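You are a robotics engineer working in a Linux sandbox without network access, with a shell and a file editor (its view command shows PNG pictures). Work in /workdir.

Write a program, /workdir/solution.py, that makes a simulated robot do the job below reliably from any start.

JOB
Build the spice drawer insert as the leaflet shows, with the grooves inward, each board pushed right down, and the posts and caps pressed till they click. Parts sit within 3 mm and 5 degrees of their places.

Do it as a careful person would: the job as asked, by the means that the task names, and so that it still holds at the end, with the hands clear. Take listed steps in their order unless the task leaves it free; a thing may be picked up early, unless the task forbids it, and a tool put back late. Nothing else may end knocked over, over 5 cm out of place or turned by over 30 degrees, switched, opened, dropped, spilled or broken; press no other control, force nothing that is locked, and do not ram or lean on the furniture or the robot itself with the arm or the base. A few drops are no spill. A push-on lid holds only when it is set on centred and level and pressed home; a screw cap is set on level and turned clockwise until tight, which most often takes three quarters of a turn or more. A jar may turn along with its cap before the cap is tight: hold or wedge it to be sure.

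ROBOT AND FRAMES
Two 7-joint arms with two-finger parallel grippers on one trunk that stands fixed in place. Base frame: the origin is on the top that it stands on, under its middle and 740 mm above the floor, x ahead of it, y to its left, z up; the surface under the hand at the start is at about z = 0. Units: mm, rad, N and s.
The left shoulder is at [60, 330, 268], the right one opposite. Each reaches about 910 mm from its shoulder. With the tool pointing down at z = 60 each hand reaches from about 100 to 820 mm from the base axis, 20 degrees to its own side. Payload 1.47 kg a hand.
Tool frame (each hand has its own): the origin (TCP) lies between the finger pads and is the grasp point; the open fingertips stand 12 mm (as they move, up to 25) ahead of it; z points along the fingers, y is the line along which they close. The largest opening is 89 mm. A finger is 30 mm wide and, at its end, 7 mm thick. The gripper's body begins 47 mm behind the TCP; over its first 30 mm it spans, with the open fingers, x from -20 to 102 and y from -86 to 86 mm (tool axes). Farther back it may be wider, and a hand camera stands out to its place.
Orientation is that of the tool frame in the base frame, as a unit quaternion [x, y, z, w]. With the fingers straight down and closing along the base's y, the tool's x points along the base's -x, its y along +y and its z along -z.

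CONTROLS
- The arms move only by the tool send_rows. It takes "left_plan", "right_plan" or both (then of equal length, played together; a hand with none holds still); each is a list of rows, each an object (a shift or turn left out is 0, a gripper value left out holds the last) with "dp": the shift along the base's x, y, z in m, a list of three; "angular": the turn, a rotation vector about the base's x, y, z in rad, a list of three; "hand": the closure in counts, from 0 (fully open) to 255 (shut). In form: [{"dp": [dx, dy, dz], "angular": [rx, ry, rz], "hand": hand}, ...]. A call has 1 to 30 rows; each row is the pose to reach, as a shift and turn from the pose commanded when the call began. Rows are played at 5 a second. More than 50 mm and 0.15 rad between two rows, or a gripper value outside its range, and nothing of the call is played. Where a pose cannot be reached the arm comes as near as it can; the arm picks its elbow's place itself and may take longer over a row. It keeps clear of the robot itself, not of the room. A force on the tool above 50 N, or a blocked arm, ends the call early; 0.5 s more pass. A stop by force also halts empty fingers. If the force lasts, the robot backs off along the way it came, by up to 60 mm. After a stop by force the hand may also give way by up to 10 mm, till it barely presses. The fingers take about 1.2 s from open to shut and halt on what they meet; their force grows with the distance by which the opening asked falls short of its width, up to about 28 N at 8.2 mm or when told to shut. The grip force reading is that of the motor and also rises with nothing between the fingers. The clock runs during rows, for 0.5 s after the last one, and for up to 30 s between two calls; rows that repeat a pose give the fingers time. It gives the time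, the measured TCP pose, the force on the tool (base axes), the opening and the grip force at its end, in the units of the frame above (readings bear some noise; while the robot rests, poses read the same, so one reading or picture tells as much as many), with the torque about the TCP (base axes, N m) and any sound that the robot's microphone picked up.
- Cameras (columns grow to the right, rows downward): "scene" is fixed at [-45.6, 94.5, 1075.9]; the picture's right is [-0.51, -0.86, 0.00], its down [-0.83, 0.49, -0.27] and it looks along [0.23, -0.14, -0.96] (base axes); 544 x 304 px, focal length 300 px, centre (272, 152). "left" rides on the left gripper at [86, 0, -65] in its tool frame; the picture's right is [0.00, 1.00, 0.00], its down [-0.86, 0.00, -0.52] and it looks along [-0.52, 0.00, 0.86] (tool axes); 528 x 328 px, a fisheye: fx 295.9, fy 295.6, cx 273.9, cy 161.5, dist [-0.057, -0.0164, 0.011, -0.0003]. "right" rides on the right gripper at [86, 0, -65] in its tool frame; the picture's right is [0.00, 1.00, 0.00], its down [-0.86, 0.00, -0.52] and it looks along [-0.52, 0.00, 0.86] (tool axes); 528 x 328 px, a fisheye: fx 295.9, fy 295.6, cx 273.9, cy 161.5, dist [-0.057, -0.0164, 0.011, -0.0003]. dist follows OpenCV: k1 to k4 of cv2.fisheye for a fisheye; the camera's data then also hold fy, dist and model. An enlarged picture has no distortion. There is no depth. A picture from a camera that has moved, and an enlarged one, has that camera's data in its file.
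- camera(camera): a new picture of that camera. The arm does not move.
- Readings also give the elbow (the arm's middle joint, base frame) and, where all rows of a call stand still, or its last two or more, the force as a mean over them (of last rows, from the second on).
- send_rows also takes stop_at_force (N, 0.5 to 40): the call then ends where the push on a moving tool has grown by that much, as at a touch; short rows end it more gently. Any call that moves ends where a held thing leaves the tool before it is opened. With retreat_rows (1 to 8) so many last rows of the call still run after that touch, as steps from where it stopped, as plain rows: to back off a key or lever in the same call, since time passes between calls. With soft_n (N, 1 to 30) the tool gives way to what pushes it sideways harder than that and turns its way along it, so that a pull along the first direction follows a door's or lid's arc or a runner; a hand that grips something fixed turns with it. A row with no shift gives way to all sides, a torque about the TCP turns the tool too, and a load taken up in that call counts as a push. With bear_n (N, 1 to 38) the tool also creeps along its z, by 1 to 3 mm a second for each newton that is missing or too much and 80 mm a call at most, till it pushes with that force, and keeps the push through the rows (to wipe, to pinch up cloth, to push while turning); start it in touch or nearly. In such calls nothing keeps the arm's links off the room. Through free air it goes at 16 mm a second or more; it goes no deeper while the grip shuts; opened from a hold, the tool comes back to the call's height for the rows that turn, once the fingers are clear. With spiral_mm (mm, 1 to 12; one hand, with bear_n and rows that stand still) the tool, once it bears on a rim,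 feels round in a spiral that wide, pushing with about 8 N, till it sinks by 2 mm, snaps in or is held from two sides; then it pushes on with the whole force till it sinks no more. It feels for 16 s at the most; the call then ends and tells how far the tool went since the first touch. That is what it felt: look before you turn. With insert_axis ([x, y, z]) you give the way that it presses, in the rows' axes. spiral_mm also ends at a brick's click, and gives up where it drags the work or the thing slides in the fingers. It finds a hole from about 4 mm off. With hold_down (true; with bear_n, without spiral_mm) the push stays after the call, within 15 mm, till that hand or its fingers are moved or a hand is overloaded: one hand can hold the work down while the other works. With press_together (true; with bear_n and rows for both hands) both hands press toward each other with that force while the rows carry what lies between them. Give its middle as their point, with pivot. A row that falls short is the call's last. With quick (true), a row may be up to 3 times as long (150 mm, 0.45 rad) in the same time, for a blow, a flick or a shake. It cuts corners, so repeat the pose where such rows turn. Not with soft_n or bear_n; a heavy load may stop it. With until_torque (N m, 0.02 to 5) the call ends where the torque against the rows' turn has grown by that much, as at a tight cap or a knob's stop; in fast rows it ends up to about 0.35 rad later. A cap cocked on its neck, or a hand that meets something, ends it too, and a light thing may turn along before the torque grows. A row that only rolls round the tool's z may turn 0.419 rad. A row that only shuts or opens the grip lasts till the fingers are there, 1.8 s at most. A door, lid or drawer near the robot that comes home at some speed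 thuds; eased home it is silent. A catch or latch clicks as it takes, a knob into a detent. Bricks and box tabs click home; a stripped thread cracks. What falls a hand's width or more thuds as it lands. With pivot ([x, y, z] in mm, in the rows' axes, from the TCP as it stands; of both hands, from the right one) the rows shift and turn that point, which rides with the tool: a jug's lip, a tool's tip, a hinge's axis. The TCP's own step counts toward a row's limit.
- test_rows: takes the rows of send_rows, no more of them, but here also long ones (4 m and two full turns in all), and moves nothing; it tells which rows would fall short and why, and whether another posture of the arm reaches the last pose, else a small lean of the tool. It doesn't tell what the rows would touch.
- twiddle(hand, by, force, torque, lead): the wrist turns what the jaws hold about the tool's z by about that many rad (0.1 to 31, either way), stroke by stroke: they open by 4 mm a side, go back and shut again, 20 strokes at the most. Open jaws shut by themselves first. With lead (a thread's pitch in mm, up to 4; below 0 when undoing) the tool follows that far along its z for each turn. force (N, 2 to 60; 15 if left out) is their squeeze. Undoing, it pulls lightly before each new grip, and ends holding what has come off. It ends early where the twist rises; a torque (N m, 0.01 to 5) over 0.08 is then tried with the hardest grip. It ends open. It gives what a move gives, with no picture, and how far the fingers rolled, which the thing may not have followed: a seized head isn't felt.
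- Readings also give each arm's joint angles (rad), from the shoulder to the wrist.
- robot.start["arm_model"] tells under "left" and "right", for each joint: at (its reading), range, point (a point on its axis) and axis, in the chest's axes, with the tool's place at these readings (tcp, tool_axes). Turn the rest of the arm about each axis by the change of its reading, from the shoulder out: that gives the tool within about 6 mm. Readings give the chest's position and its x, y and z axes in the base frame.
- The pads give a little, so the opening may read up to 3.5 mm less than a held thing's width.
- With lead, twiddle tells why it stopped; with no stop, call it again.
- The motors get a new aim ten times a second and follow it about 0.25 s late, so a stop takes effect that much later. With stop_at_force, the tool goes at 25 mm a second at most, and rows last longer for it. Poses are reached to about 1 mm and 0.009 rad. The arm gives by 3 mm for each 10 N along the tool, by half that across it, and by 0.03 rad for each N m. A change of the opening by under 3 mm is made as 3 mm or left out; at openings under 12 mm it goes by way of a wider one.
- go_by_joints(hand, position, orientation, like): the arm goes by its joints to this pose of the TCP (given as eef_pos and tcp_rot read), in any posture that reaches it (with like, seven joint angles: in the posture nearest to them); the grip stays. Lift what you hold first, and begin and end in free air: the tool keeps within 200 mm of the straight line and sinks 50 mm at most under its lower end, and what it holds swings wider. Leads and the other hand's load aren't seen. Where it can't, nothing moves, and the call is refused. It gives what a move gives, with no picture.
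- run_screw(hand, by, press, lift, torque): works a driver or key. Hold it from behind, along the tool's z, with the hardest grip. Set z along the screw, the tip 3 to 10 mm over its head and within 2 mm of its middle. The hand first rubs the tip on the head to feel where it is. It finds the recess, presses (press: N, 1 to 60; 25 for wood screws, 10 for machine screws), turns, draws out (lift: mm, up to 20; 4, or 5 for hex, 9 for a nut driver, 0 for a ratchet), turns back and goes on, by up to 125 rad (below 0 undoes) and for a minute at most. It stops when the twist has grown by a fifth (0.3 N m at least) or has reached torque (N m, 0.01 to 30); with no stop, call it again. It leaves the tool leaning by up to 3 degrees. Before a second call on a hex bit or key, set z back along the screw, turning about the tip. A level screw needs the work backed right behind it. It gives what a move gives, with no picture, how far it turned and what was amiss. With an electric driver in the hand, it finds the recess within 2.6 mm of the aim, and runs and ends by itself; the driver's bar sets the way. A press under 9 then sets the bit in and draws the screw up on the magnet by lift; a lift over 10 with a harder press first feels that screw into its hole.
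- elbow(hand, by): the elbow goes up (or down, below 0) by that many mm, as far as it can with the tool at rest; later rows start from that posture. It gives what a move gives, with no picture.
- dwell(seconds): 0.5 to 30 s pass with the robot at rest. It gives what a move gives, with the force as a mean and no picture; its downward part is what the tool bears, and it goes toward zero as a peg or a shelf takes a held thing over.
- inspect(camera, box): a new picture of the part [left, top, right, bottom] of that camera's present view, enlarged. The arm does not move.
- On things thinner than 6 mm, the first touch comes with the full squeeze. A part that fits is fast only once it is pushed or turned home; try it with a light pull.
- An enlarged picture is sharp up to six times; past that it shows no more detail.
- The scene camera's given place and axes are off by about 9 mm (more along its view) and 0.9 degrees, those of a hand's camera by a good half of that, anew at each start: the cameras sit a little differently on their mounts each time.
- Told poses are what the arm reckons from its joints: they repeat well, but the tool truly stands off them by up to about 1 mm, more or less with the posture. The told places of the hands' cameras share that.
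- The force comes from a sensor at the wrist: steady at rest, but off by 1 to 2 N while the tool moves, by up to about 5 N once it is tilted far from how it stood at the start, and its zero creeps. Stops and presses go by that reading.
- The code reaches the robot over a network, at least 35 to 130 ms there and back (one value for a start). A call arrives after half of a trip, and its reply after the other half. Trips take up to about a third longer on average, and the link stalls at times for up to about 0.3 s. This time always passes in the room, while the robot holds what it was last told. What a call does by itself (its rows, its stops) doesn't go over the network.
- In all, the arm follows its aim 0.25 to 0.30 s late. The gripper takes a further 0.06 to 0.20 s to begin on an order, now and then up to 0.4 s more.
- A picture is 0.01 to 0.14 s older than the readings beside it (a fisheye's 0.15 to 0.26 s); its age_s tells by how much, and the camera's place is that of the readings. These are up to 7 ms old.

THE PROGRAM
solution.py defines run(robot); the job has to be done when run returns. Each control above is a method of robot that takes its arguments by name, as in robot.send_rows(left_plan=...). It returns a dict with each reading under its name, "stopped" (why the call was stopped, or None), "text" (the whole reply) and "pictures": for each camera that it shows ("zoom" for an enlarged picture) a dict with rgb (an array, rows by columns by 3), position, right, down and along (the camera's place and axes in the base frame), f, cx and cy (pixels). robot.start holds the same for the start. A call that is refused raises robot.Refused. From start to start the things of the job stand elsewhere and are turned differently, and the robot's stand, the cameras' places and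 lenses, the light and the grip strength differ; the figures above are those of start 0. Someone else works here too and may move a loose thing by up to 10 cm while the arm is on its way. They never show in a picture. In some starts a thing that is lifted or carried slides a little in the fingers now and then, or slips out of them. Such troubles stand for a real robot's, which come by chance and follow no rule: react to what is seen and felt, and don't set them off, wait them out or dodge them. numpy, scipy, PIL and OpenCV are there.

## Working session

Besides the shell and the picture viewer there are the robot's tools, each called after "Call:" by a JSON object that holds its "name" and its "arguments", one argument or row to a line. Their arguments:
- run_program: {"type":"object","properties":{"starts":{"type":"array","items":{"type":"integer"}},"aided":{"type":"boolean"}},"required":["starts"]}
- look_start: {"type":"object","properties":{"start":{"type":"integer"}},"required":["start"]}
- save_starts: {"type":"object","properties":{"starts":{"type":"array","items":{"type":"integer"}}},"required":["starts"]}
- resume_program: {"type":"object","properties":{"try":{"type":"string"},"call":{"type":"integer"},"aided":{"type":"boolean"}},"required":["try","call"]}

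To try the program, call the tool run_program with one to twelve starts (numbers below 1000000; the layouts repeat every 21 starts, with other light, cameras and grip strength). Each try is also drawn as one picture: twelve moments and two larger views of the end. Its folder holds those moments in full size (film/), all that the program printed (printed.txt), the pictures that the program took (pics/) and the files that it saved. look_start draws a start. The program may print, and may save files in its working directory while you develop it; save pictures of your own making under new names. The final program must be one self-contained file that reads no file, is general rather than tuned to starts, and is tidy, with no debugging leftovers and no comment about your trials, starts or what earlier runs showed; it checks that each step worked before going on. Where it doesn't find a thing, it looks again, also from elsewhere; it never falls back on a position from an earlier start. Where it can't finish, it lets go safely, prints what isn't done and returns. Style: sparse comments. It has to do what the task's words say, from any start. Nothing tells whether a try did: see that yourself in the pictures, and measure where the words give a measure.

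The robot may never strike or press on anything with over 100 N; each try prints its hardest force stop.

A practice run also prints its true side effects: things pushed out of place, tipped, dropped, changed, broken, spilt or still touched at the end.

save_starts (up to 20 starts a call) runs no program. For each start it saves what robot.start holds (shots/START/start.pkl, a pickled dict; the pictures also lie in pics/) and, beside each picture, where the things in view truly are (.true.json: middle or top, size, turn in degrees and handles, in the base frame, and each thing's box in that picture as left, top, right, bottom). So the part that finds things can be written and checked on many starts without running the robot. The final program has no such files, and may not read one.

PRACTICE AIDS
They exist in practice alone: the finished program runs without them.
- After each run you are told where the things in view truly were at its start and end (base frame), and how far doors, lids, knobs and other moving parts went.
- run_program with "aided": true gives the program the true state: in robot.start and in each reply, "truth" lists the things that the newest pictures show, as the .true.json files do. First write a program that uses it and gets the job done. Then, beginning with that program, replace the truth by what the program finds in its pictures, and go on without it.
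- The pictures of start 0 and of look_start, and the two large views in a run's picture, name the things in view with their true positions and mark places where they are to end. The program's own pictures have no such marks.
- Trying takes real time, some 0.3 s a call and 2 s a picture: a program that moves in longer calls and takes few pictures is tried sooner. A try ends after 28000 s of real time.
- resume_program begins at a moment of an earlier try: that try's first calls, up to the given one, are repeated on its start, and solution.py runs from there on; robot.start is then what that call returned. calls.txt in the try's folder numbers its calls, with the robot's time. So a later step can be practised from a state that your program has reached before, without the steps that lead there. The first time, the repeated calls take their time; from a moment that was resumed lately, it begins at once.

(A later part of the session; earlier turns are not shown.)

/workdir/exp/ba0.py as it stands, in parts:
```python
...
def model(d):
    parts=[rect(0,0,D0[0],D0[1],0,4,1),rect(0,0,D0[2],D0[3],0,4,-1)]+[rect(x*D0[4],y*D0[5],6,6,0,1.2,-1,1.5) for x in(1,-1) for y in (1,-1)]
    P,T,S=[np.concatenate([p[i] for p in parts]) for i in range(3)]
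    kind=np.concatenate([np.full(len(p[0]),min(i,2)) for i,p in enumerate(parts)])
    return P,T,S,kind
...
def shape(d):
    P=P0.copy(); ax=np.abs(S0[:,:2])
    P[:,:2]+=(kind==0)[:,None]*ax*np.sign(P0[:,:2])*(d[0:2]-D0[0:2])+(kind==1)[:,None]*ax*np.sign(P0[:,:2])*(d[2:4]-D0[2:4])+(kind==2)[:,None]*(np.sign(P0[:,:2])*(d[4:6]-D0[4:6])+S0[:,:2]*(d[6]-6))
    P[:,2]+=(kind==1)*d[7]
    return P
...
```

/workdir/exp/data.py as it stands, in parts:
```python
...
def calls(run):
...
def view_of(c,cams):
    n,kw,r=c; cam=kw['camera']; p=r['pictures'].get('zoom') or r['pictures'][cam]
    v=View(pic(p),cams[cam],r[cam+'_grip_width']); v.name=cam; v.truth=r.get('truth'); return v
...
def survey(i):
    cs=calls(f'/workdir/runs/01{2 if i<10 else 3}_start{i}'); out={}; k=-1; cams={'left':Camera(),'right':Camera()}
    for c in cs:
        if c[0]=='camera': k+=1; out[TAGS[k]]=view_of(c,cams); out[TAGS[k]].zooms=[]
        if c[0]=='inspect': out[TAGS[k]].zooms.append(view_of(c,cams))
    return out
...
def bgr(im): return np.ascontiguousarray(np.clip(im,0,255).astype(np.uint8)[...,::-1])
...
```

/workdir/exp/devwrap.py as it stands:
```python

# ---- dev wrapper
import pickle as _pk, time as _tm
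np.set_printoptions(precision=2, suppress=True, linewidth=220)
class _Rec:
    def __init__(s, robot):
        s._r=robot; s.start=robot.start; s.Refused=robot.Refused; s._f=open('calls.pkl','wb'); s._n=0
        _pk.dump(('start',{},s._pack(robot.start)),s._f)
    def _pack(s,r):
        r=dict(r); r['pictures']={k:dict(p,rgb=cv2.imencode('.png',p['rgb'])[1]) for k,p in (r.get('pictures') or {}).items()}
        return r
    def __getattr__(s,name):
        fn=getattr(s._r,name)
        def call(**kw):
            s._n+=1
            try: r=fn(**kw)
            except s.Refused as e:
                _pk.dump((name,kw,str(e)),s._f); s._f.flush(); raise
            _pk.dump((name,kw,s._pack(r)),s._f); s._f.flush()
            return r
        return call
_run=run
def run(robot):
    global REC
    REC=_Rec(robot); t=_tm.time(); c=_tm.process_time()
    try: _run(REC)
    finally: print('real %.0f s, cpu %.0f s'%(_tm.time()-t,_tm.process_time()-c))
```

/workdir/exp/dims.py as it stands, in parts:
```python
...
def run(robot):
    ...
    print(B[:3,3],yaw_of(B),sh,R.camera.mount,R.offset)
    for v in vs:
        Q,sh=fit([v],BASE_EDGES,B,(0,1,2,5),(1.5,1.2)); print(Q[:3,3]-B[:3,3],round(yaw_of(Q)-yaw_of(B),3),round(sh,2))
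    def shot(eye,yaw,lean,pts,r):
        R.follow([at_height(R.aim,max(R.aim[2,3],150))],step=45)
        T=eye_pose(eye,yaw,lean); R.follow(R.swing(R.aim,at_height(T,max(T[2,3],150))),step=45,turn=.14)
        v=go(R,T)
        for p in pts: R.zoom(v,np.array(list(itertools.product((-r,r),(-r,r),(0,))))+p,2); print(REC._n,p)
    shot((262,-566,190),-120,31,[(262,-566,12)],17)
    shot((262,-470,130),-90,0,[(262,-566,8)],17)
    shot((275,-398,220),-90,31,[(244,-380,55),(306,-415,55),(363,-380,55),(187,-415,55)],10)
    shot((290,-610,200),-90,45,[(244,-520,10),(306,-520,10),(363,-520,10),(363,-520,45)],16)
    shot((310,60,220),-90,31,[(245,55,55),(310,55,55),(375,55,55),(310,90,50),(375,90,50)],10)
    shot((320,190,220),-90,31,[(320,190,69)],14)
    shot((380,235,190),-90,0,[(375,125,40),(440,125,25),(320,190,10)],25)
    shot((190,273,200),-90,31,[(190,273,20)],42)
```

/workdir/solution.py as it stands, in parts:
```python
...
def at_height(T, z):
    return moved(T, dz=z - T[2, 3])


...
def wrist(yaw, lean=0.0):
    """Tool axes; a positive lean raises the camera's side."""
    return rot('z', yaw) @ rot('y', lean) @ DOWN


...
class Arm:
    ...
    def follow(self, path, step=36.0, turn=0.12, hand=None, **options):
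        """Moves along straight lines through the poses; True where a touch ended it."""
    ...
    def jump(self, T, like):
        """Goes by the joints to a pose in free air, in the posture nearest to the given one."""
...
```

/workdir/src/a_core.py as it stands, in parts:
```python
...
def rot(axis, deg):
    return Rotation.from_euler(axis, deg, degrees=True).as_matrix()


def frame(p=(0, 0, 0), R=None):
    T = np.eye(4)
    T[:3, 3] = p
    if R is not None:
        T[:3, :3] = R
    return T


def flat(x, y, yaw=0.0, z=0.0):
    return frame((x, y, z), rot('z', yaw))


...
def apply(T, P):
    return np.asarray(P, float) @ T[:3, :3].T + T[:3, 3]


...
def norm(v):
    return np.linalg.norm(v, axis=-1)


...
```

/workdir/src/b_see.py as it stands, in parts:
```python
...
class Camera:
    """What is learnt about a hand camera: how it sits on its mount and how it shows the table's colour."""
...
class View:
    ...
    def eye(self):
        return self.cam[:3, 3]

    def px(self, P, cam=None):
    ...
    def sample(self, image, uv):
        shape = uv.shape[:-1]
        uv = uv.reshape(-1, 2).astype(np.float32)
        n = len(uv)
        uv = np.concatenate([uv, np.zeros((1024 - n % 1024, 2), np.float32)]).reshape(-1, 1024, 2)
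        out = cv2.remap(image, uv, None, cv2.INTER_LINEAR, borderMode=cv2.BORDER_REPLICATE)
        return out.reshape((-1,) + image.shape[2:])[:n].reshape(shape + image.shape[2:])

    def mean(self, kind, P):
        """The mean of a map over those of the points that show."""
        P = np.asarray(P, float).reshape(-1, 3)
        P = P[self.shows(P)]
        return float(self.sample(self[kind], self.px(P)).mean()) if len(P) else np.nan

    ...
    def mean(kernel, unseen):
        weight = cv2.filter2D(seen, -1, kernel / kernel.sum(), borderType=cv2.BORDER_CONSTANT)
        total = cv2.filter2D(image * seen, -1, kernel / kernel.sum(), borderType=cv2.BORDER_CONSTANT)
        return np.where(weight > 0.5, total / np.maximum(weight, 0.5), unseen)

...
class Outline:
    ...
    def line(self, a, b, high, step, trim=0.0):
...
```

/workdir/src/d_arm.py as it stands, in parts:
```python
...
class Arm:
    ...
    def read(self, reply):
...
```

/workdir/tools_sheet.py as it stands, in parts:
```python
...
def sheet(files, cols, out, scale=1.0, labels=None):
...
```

```bash
cd /workdir && cat > tmp/a1.py <<'E'
exec(open('/workdir/exp/data.py').read())
cs=calls('runs/015_start0')
for k,c in enumerate(cs[-5:]):
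    print(c[0], {k:v for k,v in c[1].items() if 'plan' not in k})
    if isinstance(c[2],dict): print(c[2]['text'][:1500])
print(cs[0][2].keys())
print(cs[0][2].get('truth'))
E
python tmp/a1.py; cat runs/015_start0/printed.txt | tail -30; ls runs/015_start0 runs/015_start0/pics; cat tools_sheet.py
```

```text
inspect {'camera': 'right', 'box': [277, 162, 349, 234]}
6.66 times; it has an f, cx and cy of its own
inspect {'camera': 'right', 'box': [368, 103, 440, 175]}
5.47 times; it has an f, cx and cy of its own
inspect {'camera': 'right', 'box': [84, 157, 156, 229]}
4.79 times; it has an f, cx and cy of its own
send_rows {}
t: 52.7
left_eef_pos: [250.6, 520.0, 330.2]
left_tcp_rot: [0.906, -0.423, -0.002, 0.001]
left_ft_force: [0.2, -0.2, -0.2]
left_wrist_torque: [0.03, 0.03, 0.0]
left_grip_width: 88.7
left_grip_force: 0.0
left_joint angles: [-0.318, -0.764, -0.302, 2.349, -0.209, 1.538, -1.405]
left_elbow: [-103.0, 293.0, 514.0]
right_eef_pos: [275.3, -437.7, 151.2]
right_tcp_rot: [0.681, 0.682, 0.189, -0.188]
right_ft_force: [0.2, 0.7, 0.2]
right_wrist_torque: [-0.11, 0.02, 0.02]
right_grip_width: 88.7
right_grip_force: 0.0
right_joint angles: [0.651, -1.559, -1.271, 2.604, -0.771, 1.623, -1.386]
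right_elbow: [-142.9, -547.0, 287.0]
right joints allow a turn about the tool's z of: [5.411, -1.92]
chest position: [-0.0, -0.0, 267.8]
chest axes: [[1.0, 0.0, 0.0], [0.0, 1.0, 0.0], [0.0, 0.0, 1.0]]
send_rows {}
t: 55.2
left_eef_pos: [250.6, 520.0, 330.2]
left_tcp_rot: [0.906, -0.424, -0.002, 0.001]
left_ft_force: [0.3, -0.1, -0.3]
left_wrist_torque: [0.01, 0.04, 0.0]
left_grip_width: 88.7
left_grip_force: 0.0
left_joint angles: [-0.318, -0.764, -0.302, 2.349, -0.209, 1.538, -1.405]
left_elbow: [-103.0, 293.0, 514.0]
right_eef_pos: [285.8, -579.6, 150.5]
right_tcp_rot: [0.654, 0.66, 0.26, -0.262]
right_ft_force: [0.1, 0.9, 0.3]
right_wrist_torque: [-0.12, 0.0, 0.01]
right_grip_width: 88.7
right_grip_force: 0.1
right_joint angles: [0.838, -1.527, -1.419, 2.037, -0.707, 1.836, -1.688]
right_elbow: [-96.9, -582.0, 288.0]
right joints allow a turn about the tool's z of: [5.76, -1.571]
the right forearm leant on something, up to 51 N
chest position: [-0.0, -0.0, 267.8]
chest axes: [[1.0, 0.0, 0.0], [0.0, 1.0, 0.0], [0.0, 0.0, 1.0]]
hardest press of base, trunk or arm so far: 41 N
stops so far: 1
stopped in row 5 (right hand): the arm was blocked (forearm on something outside); the commanded pose is now the measured one
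dict_keys(['stopped', 'text', 't', 'left_eef_pos', 'left_tcp_rot', 'left_ft_force', 'left_wrist_torque', 'left_grip_width', 'left_grip_force', 'left_joint angles', 'left_elbow', 'right_eef_pos', 'right_tcp_rot', 'right_ft_force', 'right_wrist_torque', 'right_grip_width', 'right_grip_force', 'right_joint angles', 'right_elbow', 'chest position', 'chest axes', 'pictures', 'arm_model'])
None
[0.03 0.1  0.14] 0.012 1.0
[ 0.04 -0.1   0.06] 0.008 1.0
[-0.07  0.01 -0.07] 0.032 1.0
32 (262, -566, 12)
38 (262, -566, 8)
44 (244, -380, 55)
45 (306, -415, 55)
46 (363, -380, 55)
47 (187, -415, 55)
real 43 s, cpu 1 s
Traceback (most recent call last):
  File "solution.py", line 719, in run
    try: _run(REC)
         ~~~~^^^^^
  File "solution.py", line 689, in run
    shot((290,-610,200),-90,45,[(244,-520,10),(306,-520,10),(363,-520,10),(363,-520,45)],16)
    ~~~~^^^^^^^^^^^^^^^^^^^^^^^^^^^^^^^^^^^^^^^^^^^^^^^^^^^^^^^^^^^^^^^^^^^^^^^^^^^^^^^^^^^^
  File "solution.py", line 683, in shot
    T=eye_pose(eye,yaw,lean); R.follow(R.swing(R.aim,at_height(T,max(T[2,3],150))),step=45,turn=.14)
                              ~~~~~~~~^^^^^^^^^^^^^^^^^^^^^^^^^^^^^^^^^^^^^^^^^^^^^^^^^^^^^^^^^^^^^^
  File "solution.py", line 587, in follow
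    if self.send([poses[k] for k in chunk], hand, **options):
       ~~~~~~~~~^^^^^^^^^^^^^^^^^^^^^^^^^^^^^^^^^^^^^^^^^^^^
  File "solution.py", line 580, in send
    raise Trouble(stop)
<run_path>.Trouble: stopped in row 5 (right hand): the arm was blocked (forearm on something outside); the commanded pose is now the measured one
runs/015_start0:
calls.pkl
calls.txt
film
film.png
pics
printed.txt
solution.py

runs/015_start0/pics:
000_left.json
000_left.png
000_right.json
000_right.png
000_scene.json
000_scene.png
010_right.json
010_right.png
013_right.json
013_right.png
017_right.json
017_right.png
021_right.json
021_right.png
024_right.json
024_right.png
028_right.json
028_right.png
032_right.json
032_right.png
038_right.json
038_right.png
039_zoom.json
039_zoom.png
045_right.json
045_right.png
046_zoom.json
046_zoom.png
051_right.json
051_right.png
052_zoom.json
052_zoom.png
053_zoom.json
053_zoom.png
055_zoom.json
055_zoom.png
056_zoom.json
056_zoom.png
import cv2, numpy as np, sys
def sheet(files, cols, out, scale=1.0, labels=None):
    ims=[cv2.imread(f) if isinstance(f,str) else f for f in files]
    h=max(i.shape[0] for i in ims); w=max(i.shape[1] for i in ims)
    rows=(len(ims)+cols-1)//cols
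    S=np.zeros((rows*h,cols*w,3),np.uint8)
    for k,i in enumerate(ims):
        S[(k//cols)*h:(k//cols)*h+i.shape[0],(k%cols)*w:(k%cols)*w+i.shape[1]]=i
        if labels: cv2.putText(S,str(labels[k]),((k%cols)*w+4,(k//cols)*h+16),0,0.55,(0,255,255),2)
    if scale!=1: S=cv2.resize(S,None,fx=scale,fy=scale,interpolation=cv2.INTER_AREA if scale<1 else cv2.INTER_CUBIC)
    cv2.imwrite(out,S)
```

View /workdir/start0/pics/000_scene.png

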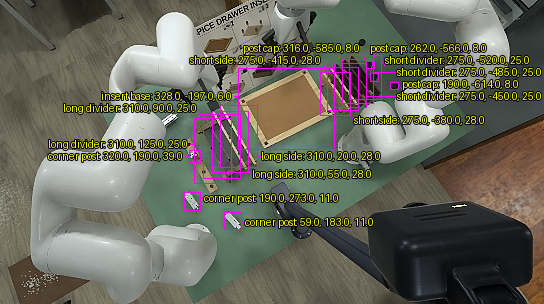

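```bash
cd /workdir && cat > tmp/a2.py <<'E'
exec(open('/workdir/exp/data.py').read())
def fk(model,q,chest):
    T=np.eye(4); pts=[]
    for a0,p,ax,a in zip(model['at'],model['point'],model['axis'],q):
        p=np.array(p,float); R=Rotation.from_rotvec(np.array(ax)*(a-a0)).as_matrix()
        pts.append(apply(T,p)+chest)
        T=T@frame(p-R@p,R)
    pts.append(apply(T,model['tcp'])+chest)
    return np.array(pts)
for run in ('014','015'):
    cs=calls(f'runs/{run}_start0')
    m=cs[0][2]['arm_model']['right']
    if run=='014': print(m)
    r=cs[-1][2]
    print(fk(m,r['right_joint angles'],np.array(r['chest position'])), r['right_elbow'], r['right_eef_pos'])
E
python tmp/a2.py; ls runs/015_start0/film
```

```text
{'at': [1.33971, -0.67125, -0.79727, 2.22425, -0.46653, 1.43902, -2.4103], 'range': [[-3.05433, 3.05433], [-2.02458, 2.05949], [-3.05433, 3.05433], [-0.05236, 3.15905], [-3.05433, 3.05433], [-1.65806, 3.10669], [-3.05433, 3.05433]], 'point': [[60.0, -330.0, 0.0], [60.0, -330.0, 0.0], [18.3, -507.4, 229.5], [61.4, -488.0, 252.3], [344.5, -281.6, 276.1], [344.5, -281.6, 276.1], [401.2, -231.0, 179.1]], 'axis': [[0.0, 0.0, 1.0], [-0.9734, 0.2291, 0.0], [-0.1425, -0.6054, 0.783], [-0.5517, 0.7054, 0.445], [0.7391, 0.6607, -0.131], [-0.6666, 0.7454, -0.001], [0.001, -0.0004, -1.0]], 'slides': [False, False, False, False, False, False, False], 'tcp': [401.4, -231.1, 29.3], 'tool_axes': [[-1.0, 0.0017, -0.001], [0.0017, 1.0, -0.0004], [0.001, -0.0004, -1.0]]}
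[[  60.   -330.    267.8 ]
 [  60.   -330.    267.8 ]
 [-106.45 -567.8   227.47]
 [ -63.28 -597.49  224.56]
 [ 224.62 -797.56  204.46]
 [ 224.62 -797.56  204.46]
 [ 300.06 -703.7   178.32]
 [ 299.87 -556.63  149.85]] [-64.0, -597.0, 225.0] [299.9, -557.0, 150.0]
[[  60.   -330.    267.8 ]
 [  60.   -330.    267.8 ]
 [-135.82 -547.64  280.67]
 [ -97.02 -582.05  288.65]
 [ 211.49 -742.85  336.42]
 [ 211.49 -742.85  336.42]
 [ 286.49 -682.02  259.88]
 [ 285.69 -579.32  150.83]] [-96.9, -582.0, 288.0] [285.8, -579.6, 150.5]
00_0s.png
01_6s.png
02_11s.png
03_18s.png
04_24s.png
05_29s.png
06_29s.png
07_35s.png
08_41s.png
09_46s.png
10_51s.png
11_55s.png
```

View /workdir/runs/015_start0/film.png

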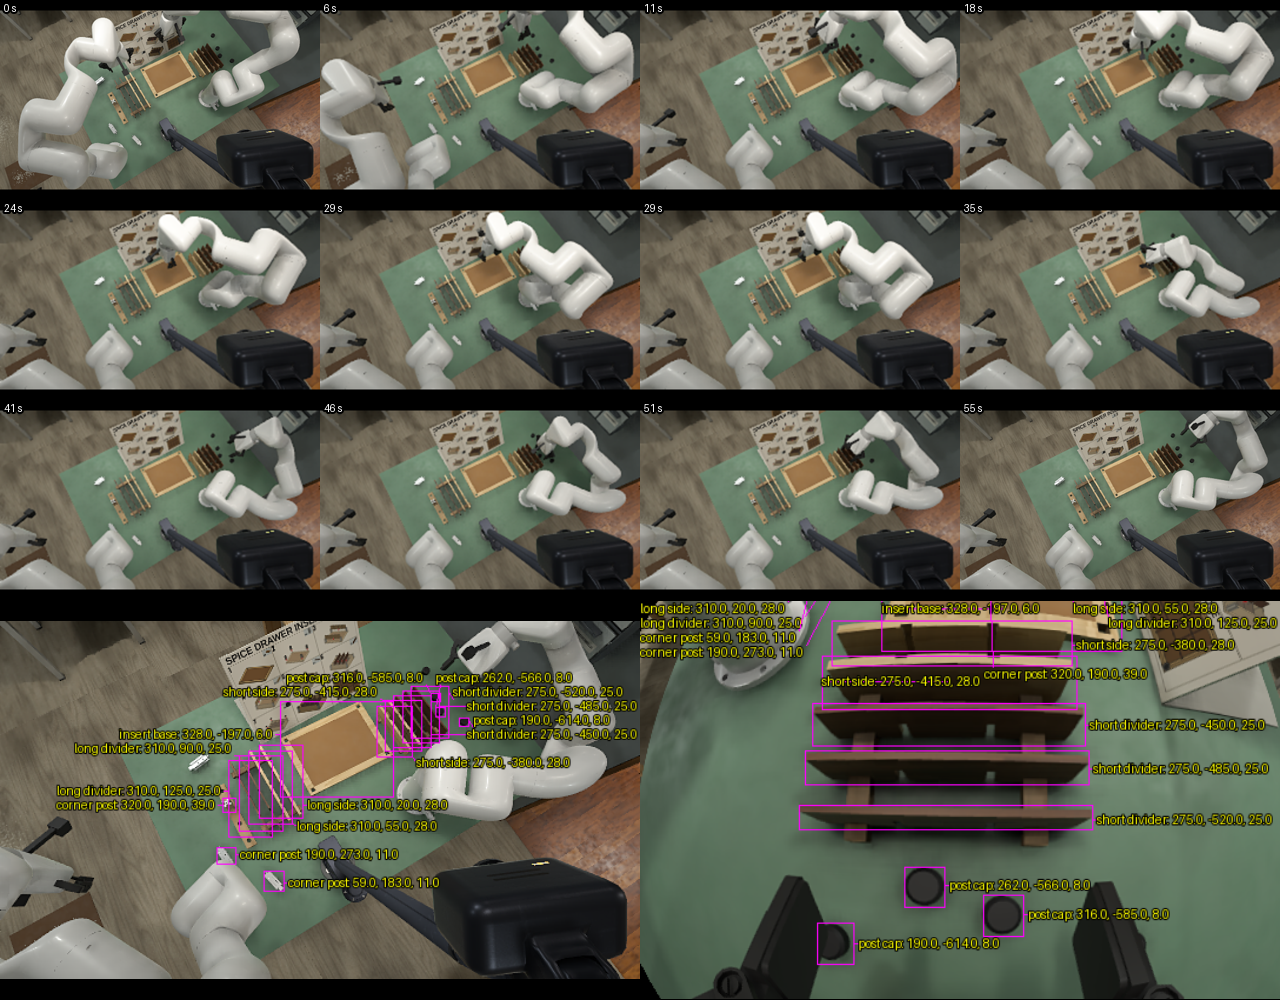

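```bash
cd /workdir && python - <<'E'
s=open('exp/dims.py').read()
s=s.replace("""    shot((262,-566,190),-120,31,[(262,-566,12)],17)
    shot((262,-470,130),-90,0,[(262,-566,8)],17)
    shot((275,-398,220),-90,31,[(244,-380,55),(306,-415,55),(363,-380,55),(187,-415,55)],10)
    shot((290,-610,200),-90,45,[(244,-520,10),(306,-520,10),(363,-520,10),(363,-520,45)],16)
""","""    R.jump(frame((330,-250,300),wrist(-90)),[0,-.4,0,2.0,0,1.5,-1.57])
    shot((275,-590,190),-90,35,[(244,-520,10),(306,-520,10),(363,-520,10),(363,-520,45)],16)
    R.follow([at_height(R.aim,250)],step=45)
    R.jump(frame((330,-150,300),wrist(-90)),[0,-.4,0,2.0,0,1.5,-1.57])
""")
open('exp/dims.py','w').write(s)
E
cat src/[a-d]*.py exp/dims.py exp/devwrap.py > solution.py
```

```text
(no output)
```

Call:
{"name": "run_program", "arguments": {
  "starts": [0],
  "aided": true
}}

```text
start 0: the program crashed; ended at 40 s after 29 calls; force stops 0; side effects: bins black screws is still touched; picture: runs/016_start0/film.png
truly, at the start (base frame, mm): insert base middle [328.0, -197.0, 6.0], turned -93.0 degrees; long side middle [310.0, 55.0, 28.0], turned 0.0 degrees; short side middle [275.0, -380.0, 28.0], turned 0.0 degrees; long divider middle [310.0, 125.0, 25.0], turned 0.0 degrees; long side middle [310.0, 20.0, 28.0], turned 0.0 degrees; short side middle [275.0, -415.0, 28.0], turned -180.0 degrees; long divider middle [310.0, 90.0, 25.0], turned 0.0 degrees; short divider middle [275.0, -450.0, 25.0], turned 0.0 degrees; short divider middle [275.0, -485.0, 25.0], turned 0.0 degrees; short divider middle [275.0, -520.0, 25.0], turned 0.0 degrees; corner post middle [59.0, 183.0, 11.0], turned 180.0 degrees; post cap middle [190.0, -614.0, 8.0], turned 159.0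 degrees; corner post middle [190.0, 273.0, 11.0], turned -7.0 degrees; post cap middle [262.0, -566.0, 8.0], turned -88.0 degrees; corner post middle [320.0, 190.0, 39.0], turned -90.0 degrees; post cap middle [316.0, -585.0, 8.0], turned -41.0 degrees
truly, at the end (base frame, mm): insert base middle [328.0, -197.0, 6.0], turned -93.0 degrees; long side middle [310.0, 55.0, 28.0], turned 0.0 degrees; short side middle [275.0, -380.0, 28.0], turned 0.0 degrees; long divider middle [310.0, 125.0, 25.0], turned 0.0 degrees; long side middle [310.0, 20.0, 28.0], turned 0.0 degrees; short side middle [275.0, -415.0, 28.0], turned -180.0 degrees; long divider middle [310.0, 90.0, 25.0], turned 0.0 degrees; short divider middle [275.0, -450.0, 25.0], turned 0.0 degrees; short divider middle [275.0, -485.0, 25.0], turned 0.0 degrees; short divider middle [275.0, -520.0, 25.0], turned 0.0 degrees; corner post middle [59.0, 183.0, 11.0], turned 180.0 degrees; post cap middle [190.0, -614.0, 8.0], turned 159.0 degrees; corner post middle [190.0, 273.0, 11.0], turned -7.0 degrees; post cap middle [262.0, -566.0, 8.0], turned -88.0 degrees; corner post middle [320.0, 190.0, 39.0], turned -90.0 degrees; post cap middle [316.0, -585.0, 8.0], turned -41.0 degrees
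trouble the right arm fell short ["right hand out of reach, approached as far as the arm can: row 5 (row 5: the arm would meet the robot's body; short by 7.0 mm and 0.035 rad)"]
[ 327.54 -197.82   11.23] 86.96998429016725 0.9995913363302003 [ 8.69 -2.59 -0.37 10.77  0.04 -4.93] [-0.28 -0.93 -0.33 -0.    0.    0.  ]
[-0.32  0.12 -0.1 ] 0.004 1.0
[-0.   -0.23 -0.36] 0.008 1.0
[ 0.15  0.06 -0.09] -0.008 1.0
[ 0.06 -0.25 -0.08] -0.032 1.0
[0.14 0.03 0.25] 0.025 1.0
[ 0.04 -0.17 -0.03] 0.0 1.0
[-0.2   0.16 -0.12] 0.044 1.0
real 36 s, cpu 1 s
Traceback (most recent call last):
  File "solution.py", line 719, in run
    try: _run(REC)
         ~~~~^^^^^
  File "solution.py", line 687, in run
    shot((275,-590,190),-90,35,[(244,-520,10),(306,-520,10),(363,-520,10),(363,-520,45)],16)
    ~~~~^^^^^^^^^^^^^^^^^^^^^^^^^^^^^^^^^^^^^^^^^^^^^^^^^^^^^^^^^^^^^^^^^^^^^^^^^^^^^^^^^^^^
  File "solution.py", line 683, in shot
    T=eye_pose(eye,yaw,lean); R.follow(R.swing(R.aim,at_height(T,max(T[2,3],150))),step=45,turn=.14)
                              ~~~~~~~~^^^^^^^^^^^^^^^^^^^^^^^^^^^^^^^^^^^^^^^^^^^^^^^^^^^^^^^^^^^^^^
  File "solution.py", line 587, in follow
    if self.send([poses[k] for k in chunk], hand, **options):
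       ~~~~~~~~~^^^^^^^^^^^^^^^^^^^^^^^^^^^^^^^^^^^^^^^^^^^^
  File "solution.py", line 580, in send
    raise Trouble(stop)
<run_path>.Trouble: stopped in row 10 (right hand): the arm was blocked (hand on something outside); the commanded pose is now the measured one
```

```bash
cd /workdir && sed -i "s/('014','015')/('016',)/" tmp/a2.py && python tmp/a2.py && python - <<'E'
exec(open('/workdir/exp/data.py').read())
cs=calls('runs/016_start0'); print(cs[-1][2]['text'][-900:])
E
```

```text
[[  60.   -329.9   267.8 ]
 [  60.   -329.9   267.8 ]
 [ -44.73 -449.66  513.91]
 [ -13.37 -491.17  507.02]
 [ 222.11 -720.52  383.5 ]
 [ 222.11 -720.52  383.5 ]
 [ 275.27 -708.71  272.96]
 [ 275.11 -622.27  150.61]] [-13.1, -491.1, 507.1] [274.9, -622.2, 150.9]
0.002]
left_ft_force: [0.3, 0.0, -0.3]
left_wrist_torque: [0.0, 0.03, 0.01]
left_grip_width: 88.7
left_grip_force: 0.0
left_joint angles: [-0.319, -0.764, -0.302, 2.351, -0.211, 1.539, -1.41]
left_elbow: [-102.8, 293.2, 513.9]
right_eef_pos: [274.9, -622.2, 150.9]
right_tcp_rot: [0.674, 0.673, 0.214, -0.215]
right_ft_force: [0.1, 1.0, 0.4]
right_wrist_torque: [-0.15, 0.01, 0.02]
right_grip_width: 88.7
right_grip_force: 0.1
right_joint angles: [0.852, -0.574, -1.815, 2.065, -0.171, 1.442, -2.361]
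right_elbow: [-13.1, -491.1, 507.1]
right joints allow a turn about the tool's z of: [5.76, -1.571]
the right wrist leant on something, up to 17 N
chest position: [-0.0, 0.1, 267.8]
chest axes: [[1.0, 0.0, 0.0001], [0.0, 1.0, -0.0003], [-0.0001, 0.0003, 1.0]]
stops so far: 1
stopped in row 10 (right hand): the arm was blocked (hand on something outside); the commanded pose is now the measured one
```

View /workdir/runs/016_start0/film.png

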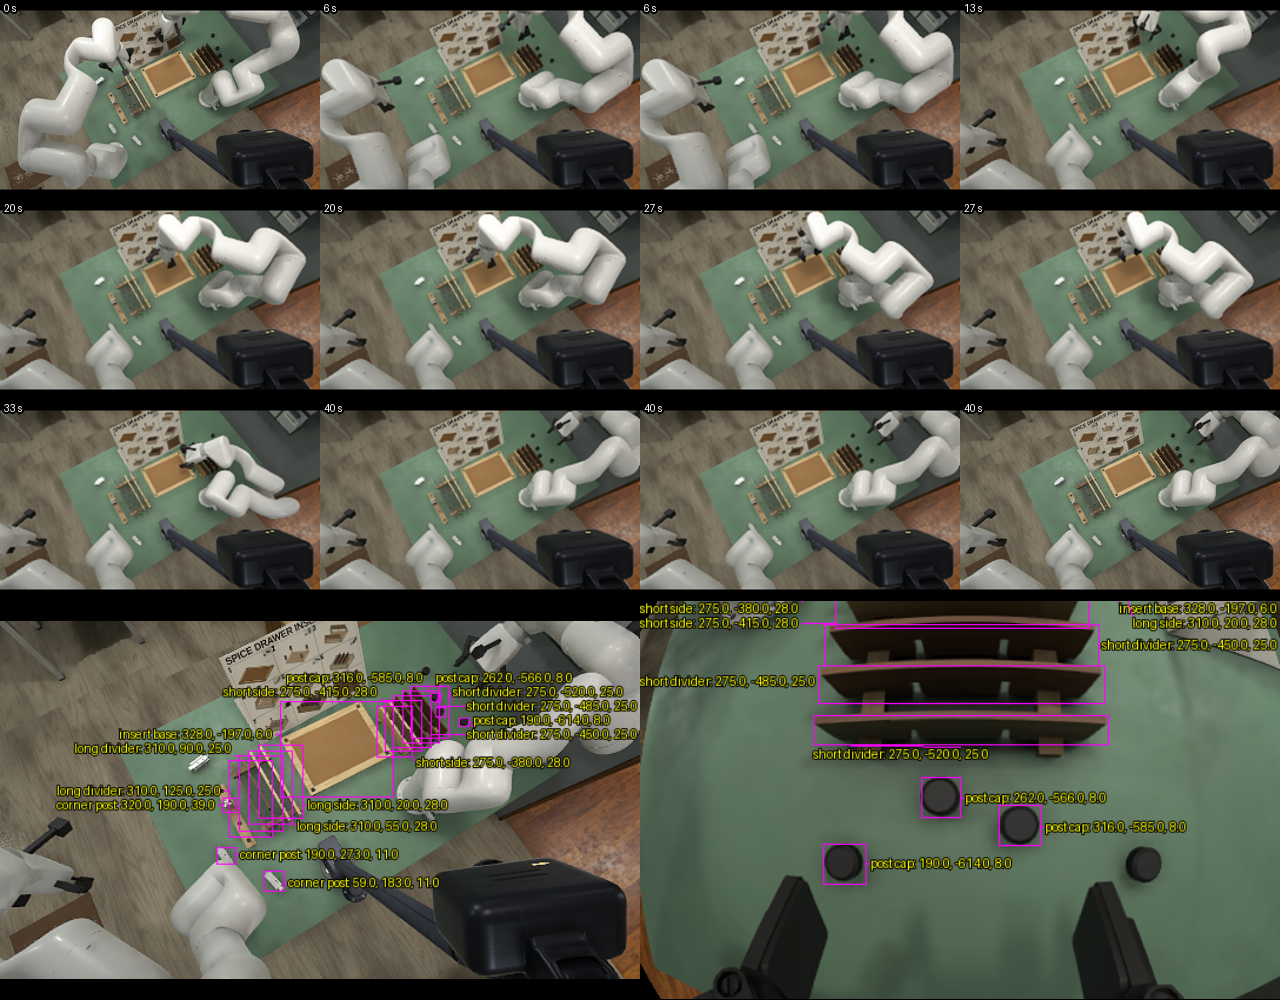

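```bash
cd /workdir && python - <<'E'
s=open('exp/dims.py').read()
s=s.replace("""    shot((275,-590,190),-90,35,[(244,-520,10),(306,-520,10),(363,-520,10),(363,-520,45)],16)
    R.follow([at_height(R.aim,250)],step=45)
    R.jump(frame((330,-150,300),wrist(-90)),[0,-.4,0,2.0,0,1.5,-1.57])
""","""    shot((275,-555,170),-90,5,[(244,-520,10),(306,-520,10),(363,-520,10),(363,-520,45)],16)
    R.follow([at_height(R.aim,250)],step=45)
    R.jump(frame((330,-150,300),wrist(-90)),[0,-.4,0,2.0,0,1.5,-1.57])
""")
open('exp/dims.py','w').write(s)
E
cat src/[a-d]*.py exp/dims.py exp/devwrap.py > solution.py
```

```text
(no output)
```

Call:
{"name": "run_program", "arguments": {
  "starts": [0],
  "aided": true
}}

```text
start 0: the program ran to its end; ended at 70 s after 68 calls; force stops 0; side effects: none; picture: runs/017_start0/film.png
truly, at the start (base frame, mm): insert base middle [328.0, -197.0, 6.0], turned -93.0 degrees; long side middle [310.0, 55.0, 28.0], turned 0.0 degrees; short side middle [275.0, -380.0, 28.0], turned 0.0 degrees; long divider middle [310.0, 125.0, 25.0], turned 0.0 degrees; long side middle [310.0, 20.0, 28.0], turned 0.0 degrees; short side middle [275.0, -415.0, 28.0], turned -180.0 degrees; long divider middle [310.0, 90.0, 25.0], turned 0.0 degrees; short divider middle [275.0, -450.0, 25.0], turned 0.0 degrees; short divider middle [275.0, -485.0, 25.0], turned 0.0 degrees; short divider middle [275.0, -520.0, 25.0], turned 0.0 degrees; corner post middle [59.0, 183.0, 11.0], turned 180.0 degrees; post cap middle [190.0, -614.0, 8.0], turned 159.0 degrees; corner post middle [190.0, 273.0, 11.0], turned -7.0 degrees; post cap middle [262.0, -566.0, 8.0], turned -88.0 degrees; corner post middle [320.0, 190.0, 39.0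], turned -90.0 degrees; post cap middle [316.0, -585.0, 8.0], turned -41.0 degrees
truly, at the end (base frame, mm): insert base middle [328.0, -197.0, 6.0], turned -93.0 degrees; long side middle [310.0, 55.0, 28.0], turned 0.0 degrees; short side middle [275.0, -380.0, 28.0], turned 0.0 degrees; long divider middle [310.0, 125.0, 25.0], turned 0.0 degrees; long side middle [310.0, 20.0, 28.0], turned 0.0 degrees; short side middle [275.0, -415.0, 28.0], turned -180.0 degrees; long divider middle [310.0, 90.0, 25.0], turned 0.0 degrees; short divider middle [275.0, -450.0, 25.0], turned 0.0 degrees; short divider middle [275.0, -485.0, 25.0], turned 0.0 degrees; short divider middle [275.0, -520.0, 25.0], turned 0.0 degrees; corner post middle [59.0, 183.0, 11.0], turned 180.0 degrees; corner post middle [190.0, 273.0, 11.0], turned -7.0 degrees; corner post middle [320.0, 190.0, 39.0], turned -90.0 degrees; corner post middle [504.0, 210.0, 11.0], turned 86.0 degrees; post cap middle [415.0, -616.0, 8.0], turned -129.0 degrees
trouble the right arm fell short ["right hand out of reach, approached as far as the arm can: row 5 (row 5: the arm would meet the robot's body; short by 7.0 mm and 0.035 rad)"]
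[ 327.3  -197.75   11.13] 87.1664614905013 1.0 [ 8.53 -2.6  -0.13 11.16  0.52 -8.36] [-0.46 -0.81 -0.17 -0.    0.    0.  ]
[-0.22  0.08 -0.02] -0.001 1.0
[-0.05 -0.31 -0.44] -0.019 1.0
[ 0.12  0.09 -0.05] 0.011 1.0
[ 0.13 -0.21 -0.24] -0.047 1.0
[0.02 0.17 0.17] 0.002 1.0
[ 0.   -0.11 -0.03] 0.016 1.0
[-0.07  0.01 -0.04] 0.026 1.0
33 (244, -520, 10)
34 (306, -520, 10)
35 (363, -520, 10)
36 (363, -520, 45)
44 (245, 55, 55)
45 (310, 55, 55)
46 (375, 55, 55)
47 (310, 90, 50)
48 (375, 90, 50)
54 (320, 190, 69)
60 (375, 125, 40)
61 (440, 125, 25)
62 (320, 190, 10)
68 (190, 273, 20)
real 61 s, cpu 2 s
```

```bash
cd /workdir && cat >> exp/data.py <<'E'
def rectified(v,T,w,h,res,tick=1,gain=1.0):
    """picture on plane z=0 of frame T; x right, y up"""
    X,Y=np.meshgrid(np.arange(-w,w,res)+res/2,np.arange(h,-h,-res)-res/2)
    P=apply(T,np.stack([X,Y,0*X],-1)); im=bgr(v.sample(v.rgb,v.px(P))*gain)
    H,W=im.shape[:2]
    for k in range(-int(w),int(w)+1,tick):
        x=int(round((k+w)/res)); cv2.line(im,(x,H-1),(x,H-(14 if k%5==0 else 6)),(0,255,255) if k else (0,0,255),1)
    for k in range(-int(h),int(h)+1,tick):
        y=int(round((h-k)/res)); cv2.line(im,(0,y),(14 if k%5==0 else 6,y),(0,255,255) if k else (0,0,255),1)
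    return im
def profile(v,T,a,b,half=0.5,kind='bright',res=0.05):
    a,b=np.array(a,float),np.array(b,float); L=norm(b-a); u=(b-a)/L; n=np.cross(u,(0,0,1))
    s=np.arange(0,L,res); P=a+s[:,None,None]*u+np.linspace(-half,half,9)[:,None]*n
    y=v.sample(v[kind],v.px(apply(T,P))).mean(1); d=gaussian_filter1d(y,3,order=1)/res
    pk=[k for k in range(1,len(s)-1) if abs(d[k])>=abs(d[k-1]) and abs(d[k])>abs(d[k+1]) and abs(d[k])>0.15*np.abs(d).max()]
    return [(round(float((a+s[k]*u)@u),2),round(float(d[k]),2)) for k in pk]
E
cat > tmp/a3.py <<'E'
exec(open('/workdir/exp/data.py').read())
cs=calls('runs/017_start0'); cams={'right':Camera()}
view_of([c for c in cs if c[0]=='camera'][0],cams); cams['right'].mount=np.array([ 8.53,-2.6,-0.13,11.16,0.52,-8.36])
V={k:view_of(cs[k],cams) for k in (33,34,35,36,44,45,46,47,48,54,60,61,62,68)}
up=frame((0,0,0),rot('x',90))
ims=[rectified(V[33],flat(244,-522.5,0,14)@up,15,15,.1,gain=2),rectified(V[35],flat(363,-522.5,0,14)@up,15,15,.1,gain=2),rectified(V[36],flat(363,-522.5,0,40)@up,15,15,.1,gain=2),
 rectified(V[44],flat(245,55,0,55),12,12,.08),rectified(V[45],flat(310,55,0,55),12,12,.08),rectified(V[47],flat(310,90,0,50),12,12,.08),
 rectified(V[54],flat(320,190,0,69),15,15,.1),rectified(V[60],flat(375,127.5,0,35)@up,20,20,.133),rectified(V[61],flat(440,127.5,0,25)@up,26,26,.173),
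 rectified(V[62],flat(320,201,0,25)@up,26,26,.173)]
sheet(ims,4,'tmp/s.png')
cv2.imwrite('tmp/s1.png',rectified(V[68],flat(190,273,-7,22),45,18,.07))
print('groove',profile(V[45],flat(310,55,0,55),(-8,-2.7,0),(8,-2.7,0)),profile(V[45],flat(310,55,0,55),(0,-8,0),(0,8,0)),profile(V[45],flat(310,55,0,55),(7,-8,0),(7,8,0)))
print('groove',profile(V[44],flat(245,55,0,55),(-8,-2.7,0),(8,-2.7,0)),profile(V[46],flat(375,55,0,55),(-8,-2.7,0),(8,-2.7,0)))
print('slot',profile(V[47],flat(310,90,0,50),(-9,0,0),(9,0,0)),profile(V[47],flat(310,90,0,50),(8,-8,0),(8,8,0)),profile(V[48],flat(375,90,0,50),(-9,0,0),(9,0,0)))
E
python tmp/a3.py
```

```text
groove [(-3.95, -2.97), (-1.75, -0.91), (3.7, 0.65), (4.95, 3.04)] [(-2.25, 5.35), (2.85, -4.12)] [(-5.2, 4.47), (2.85, -4.18)]
groove [(-6.8, -2.36), (-0.7, -0.79), (2.1, 4.62)] [(-1.15, -5.57), (7.7, 2.84)]
slot [(-4.0, -1.44), (4.95, 1.37)] [(-3.85, 1.9), (1.2, -0.66)] [(-1.15, -1.3), (1.7, -0.59), (7.75, 1.82)]
```

View /workdir/tmp/s.png

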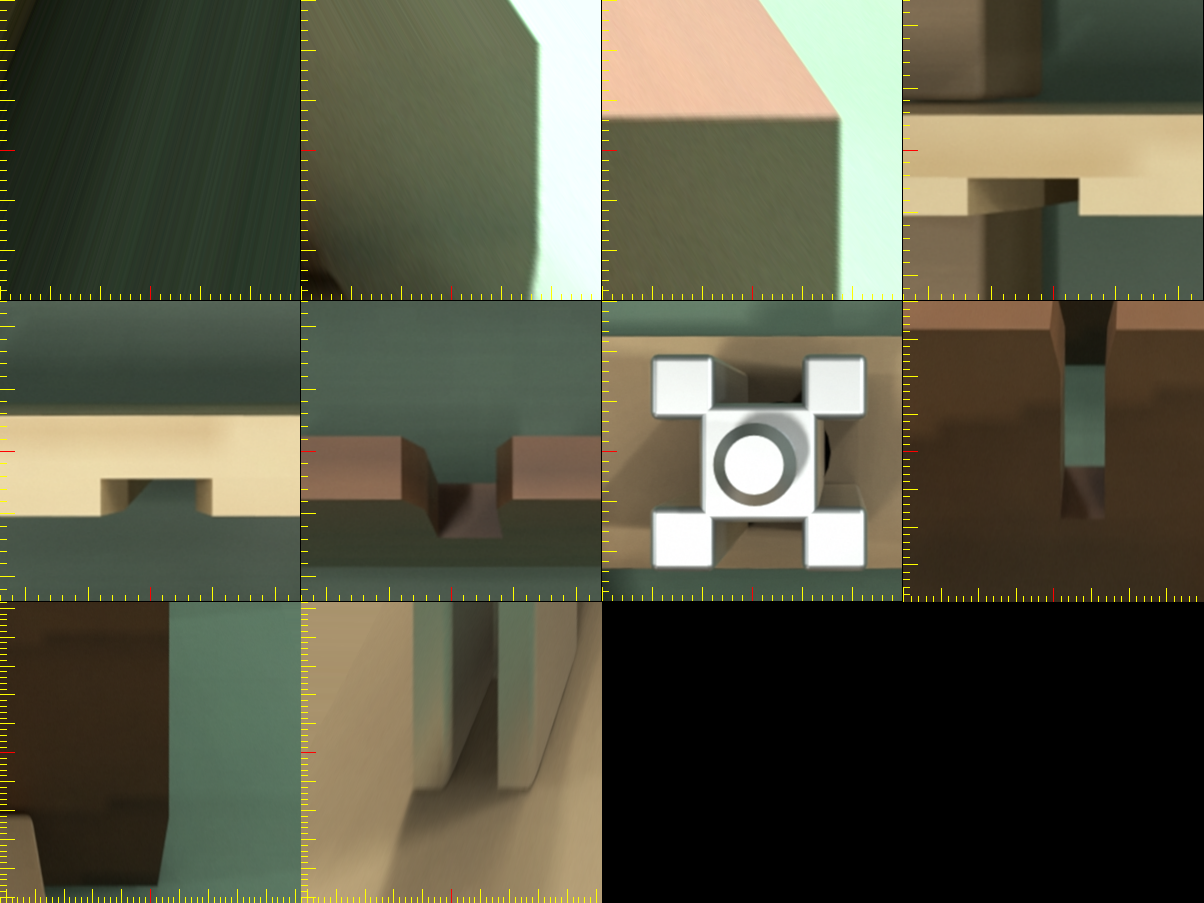

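View /workdir/tmp/s1.png

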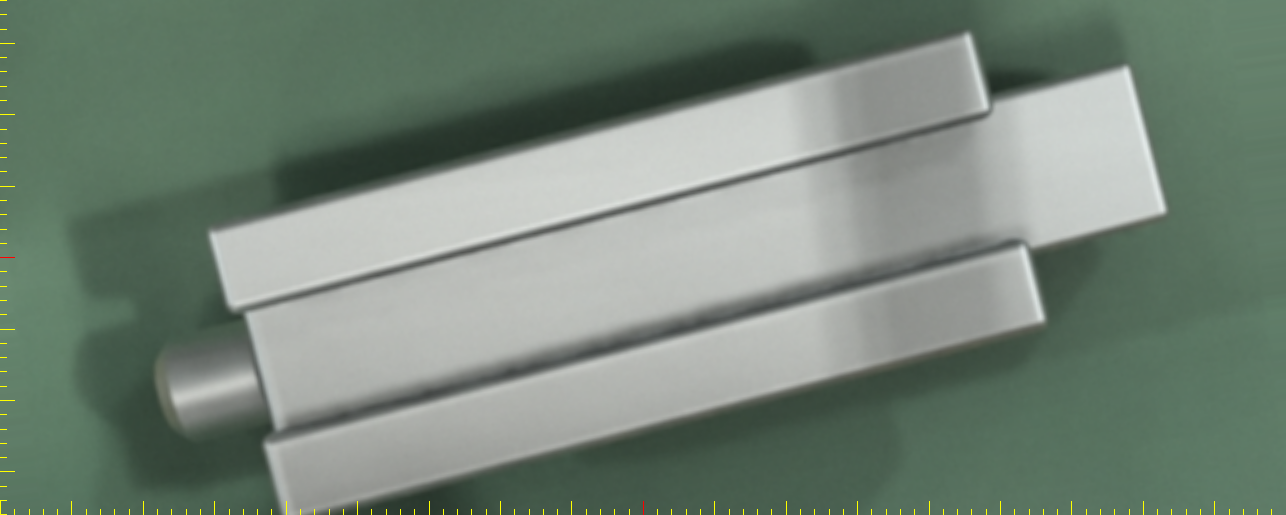

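```bash
cd /workdir && cat tmp/t6.py tmp/t8.py tmp/t9.py | head -70; cat > tmp/a4.py <<'E'
exec(open('/workdir/exp/data.py').read())
M=pickle.load(open('tmp/mounts.pkl','rb')); print(type(M),M[0] if 0 in M else list(M)[:3])
ims=[]
for i in range(20):
    V=survey(i); ims.append(bgr(V['Rcal0'].rgb))
sheet(ims,4,'tmp/s.png',0.75,list(range(20)))
E
python tmp/a4.py
```

```text
exec(open('/workdir/exp/data.py').read())
M=pickle.load(open('tmp/mounts.pkl','rb'))
for i in range(20):
    V=survey(i); V['Rcal0'].camera.mount,T=M[i,'right']; t0=time.time(); line=f'{i:2d}'
    for tag in ('Rlong','Rshort','Rcal0','Rcap0'):
        v=V[tag]; e=v.eye; area=(e[0]-250,e[0]+250,e[1]-180,e[1]+140); line+=' |'
        for k,T in spot_boards(v,area):
            tr=np.array([t['centre'] for t in truth(V,k.name)]); n=k.name[0]+k.name.split()[1][0]
            Q=k.measure([v],T)
            if Q is None: line+=f' [{n}]'; continue
            err=norm(tr[:,:2]-Q[:2,3]).min()
            line+=' '+n+('' if err<4 else f'({err:.0f})')+('' if not k.grooves else '+' if Q[1,1]>0 else '-')
    print(line,round(time.time()-t0,1))
exec(open('/workdir/exp/data.py').read())
M=pickle.load(open('tmp/mounts.pkl','rb'))
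ims=[]
for i in range(20):
    V=survey(i); V['Rcal0'].camera.mount,T=M[i,'right']; V['Lcal0'].camera.mount,T=M[i,'left']; t0=time.time(); line=f'{i:2d}'
    for tag,kinds,area in (('Lpost0',(LYING,STANDING),(200,680,-20,420)),('Lpost1',(LYING,STANDING),(-80,400,-20,420)),('Rcap0',(CAP,),(150,680,-780,-380)),('Rcap1',(CAP,),(-80,400,-780,-380))):
        v=V[tag]; line+=' |'
        for k in kinds:
            tr=np.array([t['centre'] for t in truth(V,'post cap' if k is CAP else 'corner post')])
            for sc,T in k.spot(v,area):
                err=norm(tr[:,:2]-T[:2,3]).min(); line+=f" {'LSC'[(LYING,STANDING,CAP).index(k)]}{sc*100:.0f}"+(f'@{T[0,3]:.0f},{T[1,3]:.0f}' if err>8 else '')
    print(line)
exec(open('/workdir/exp/data.py').read())
M=pickle.load(open('tmp/mounts.pkl','rb'))
ims=[];lb=[];st={}
for i in range(20):
    V=survey(i); V['Rcal0'].camera.mount,T=M[i,'right']; V['Lcal0'].camera.mount,T=M[i,'left']
    for tag,kinds,area in (('Lpost0',(LYING,STANDING),(200,680,-20,420)),('Lpost1',(LYING,STANDING),(-80,400,50,420)),('Rcap1',(CAP,),(-80,400,-760,-380))):
        v=V[tag]
        for k in kinds:
            for sc,T in k.spot(v,area):
                if sc<.55: continue
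                for z in v.zooms:
                    if norm(z.px(T[:3,3]+(0,0,k.top))-264)<130:
                        Q=k.measure([z],T); n='LSC'[(LYING,STANDING,CAP).index(k)]
                        st.setdefault(n,[]).append((k.share,min(k.shares)) if Q is not None else (0,0))
                        if Q is None or i in(0,6,8): ims.append(cv2.resize(draw(z,k.edges,Q if Q is not None else T),(396,396),interpolation=cv2.INTER_AREA)); lb.append(f'{i} {n} {Q is not None} {np.round(k.shares,2)}')
for n,s in st.items(): s=np.array(s); print(n,len(s),np.percentile(s,[0,10,50,90,100],axis=0).T, np.sort(s[:,0]-s[:,1])[:5])
sheet(ims[:16],4,'tmp/s.png',1,lb)
<class 'dict'> [(0, 'right'), (0, 'left'), (1, 'right')]
```

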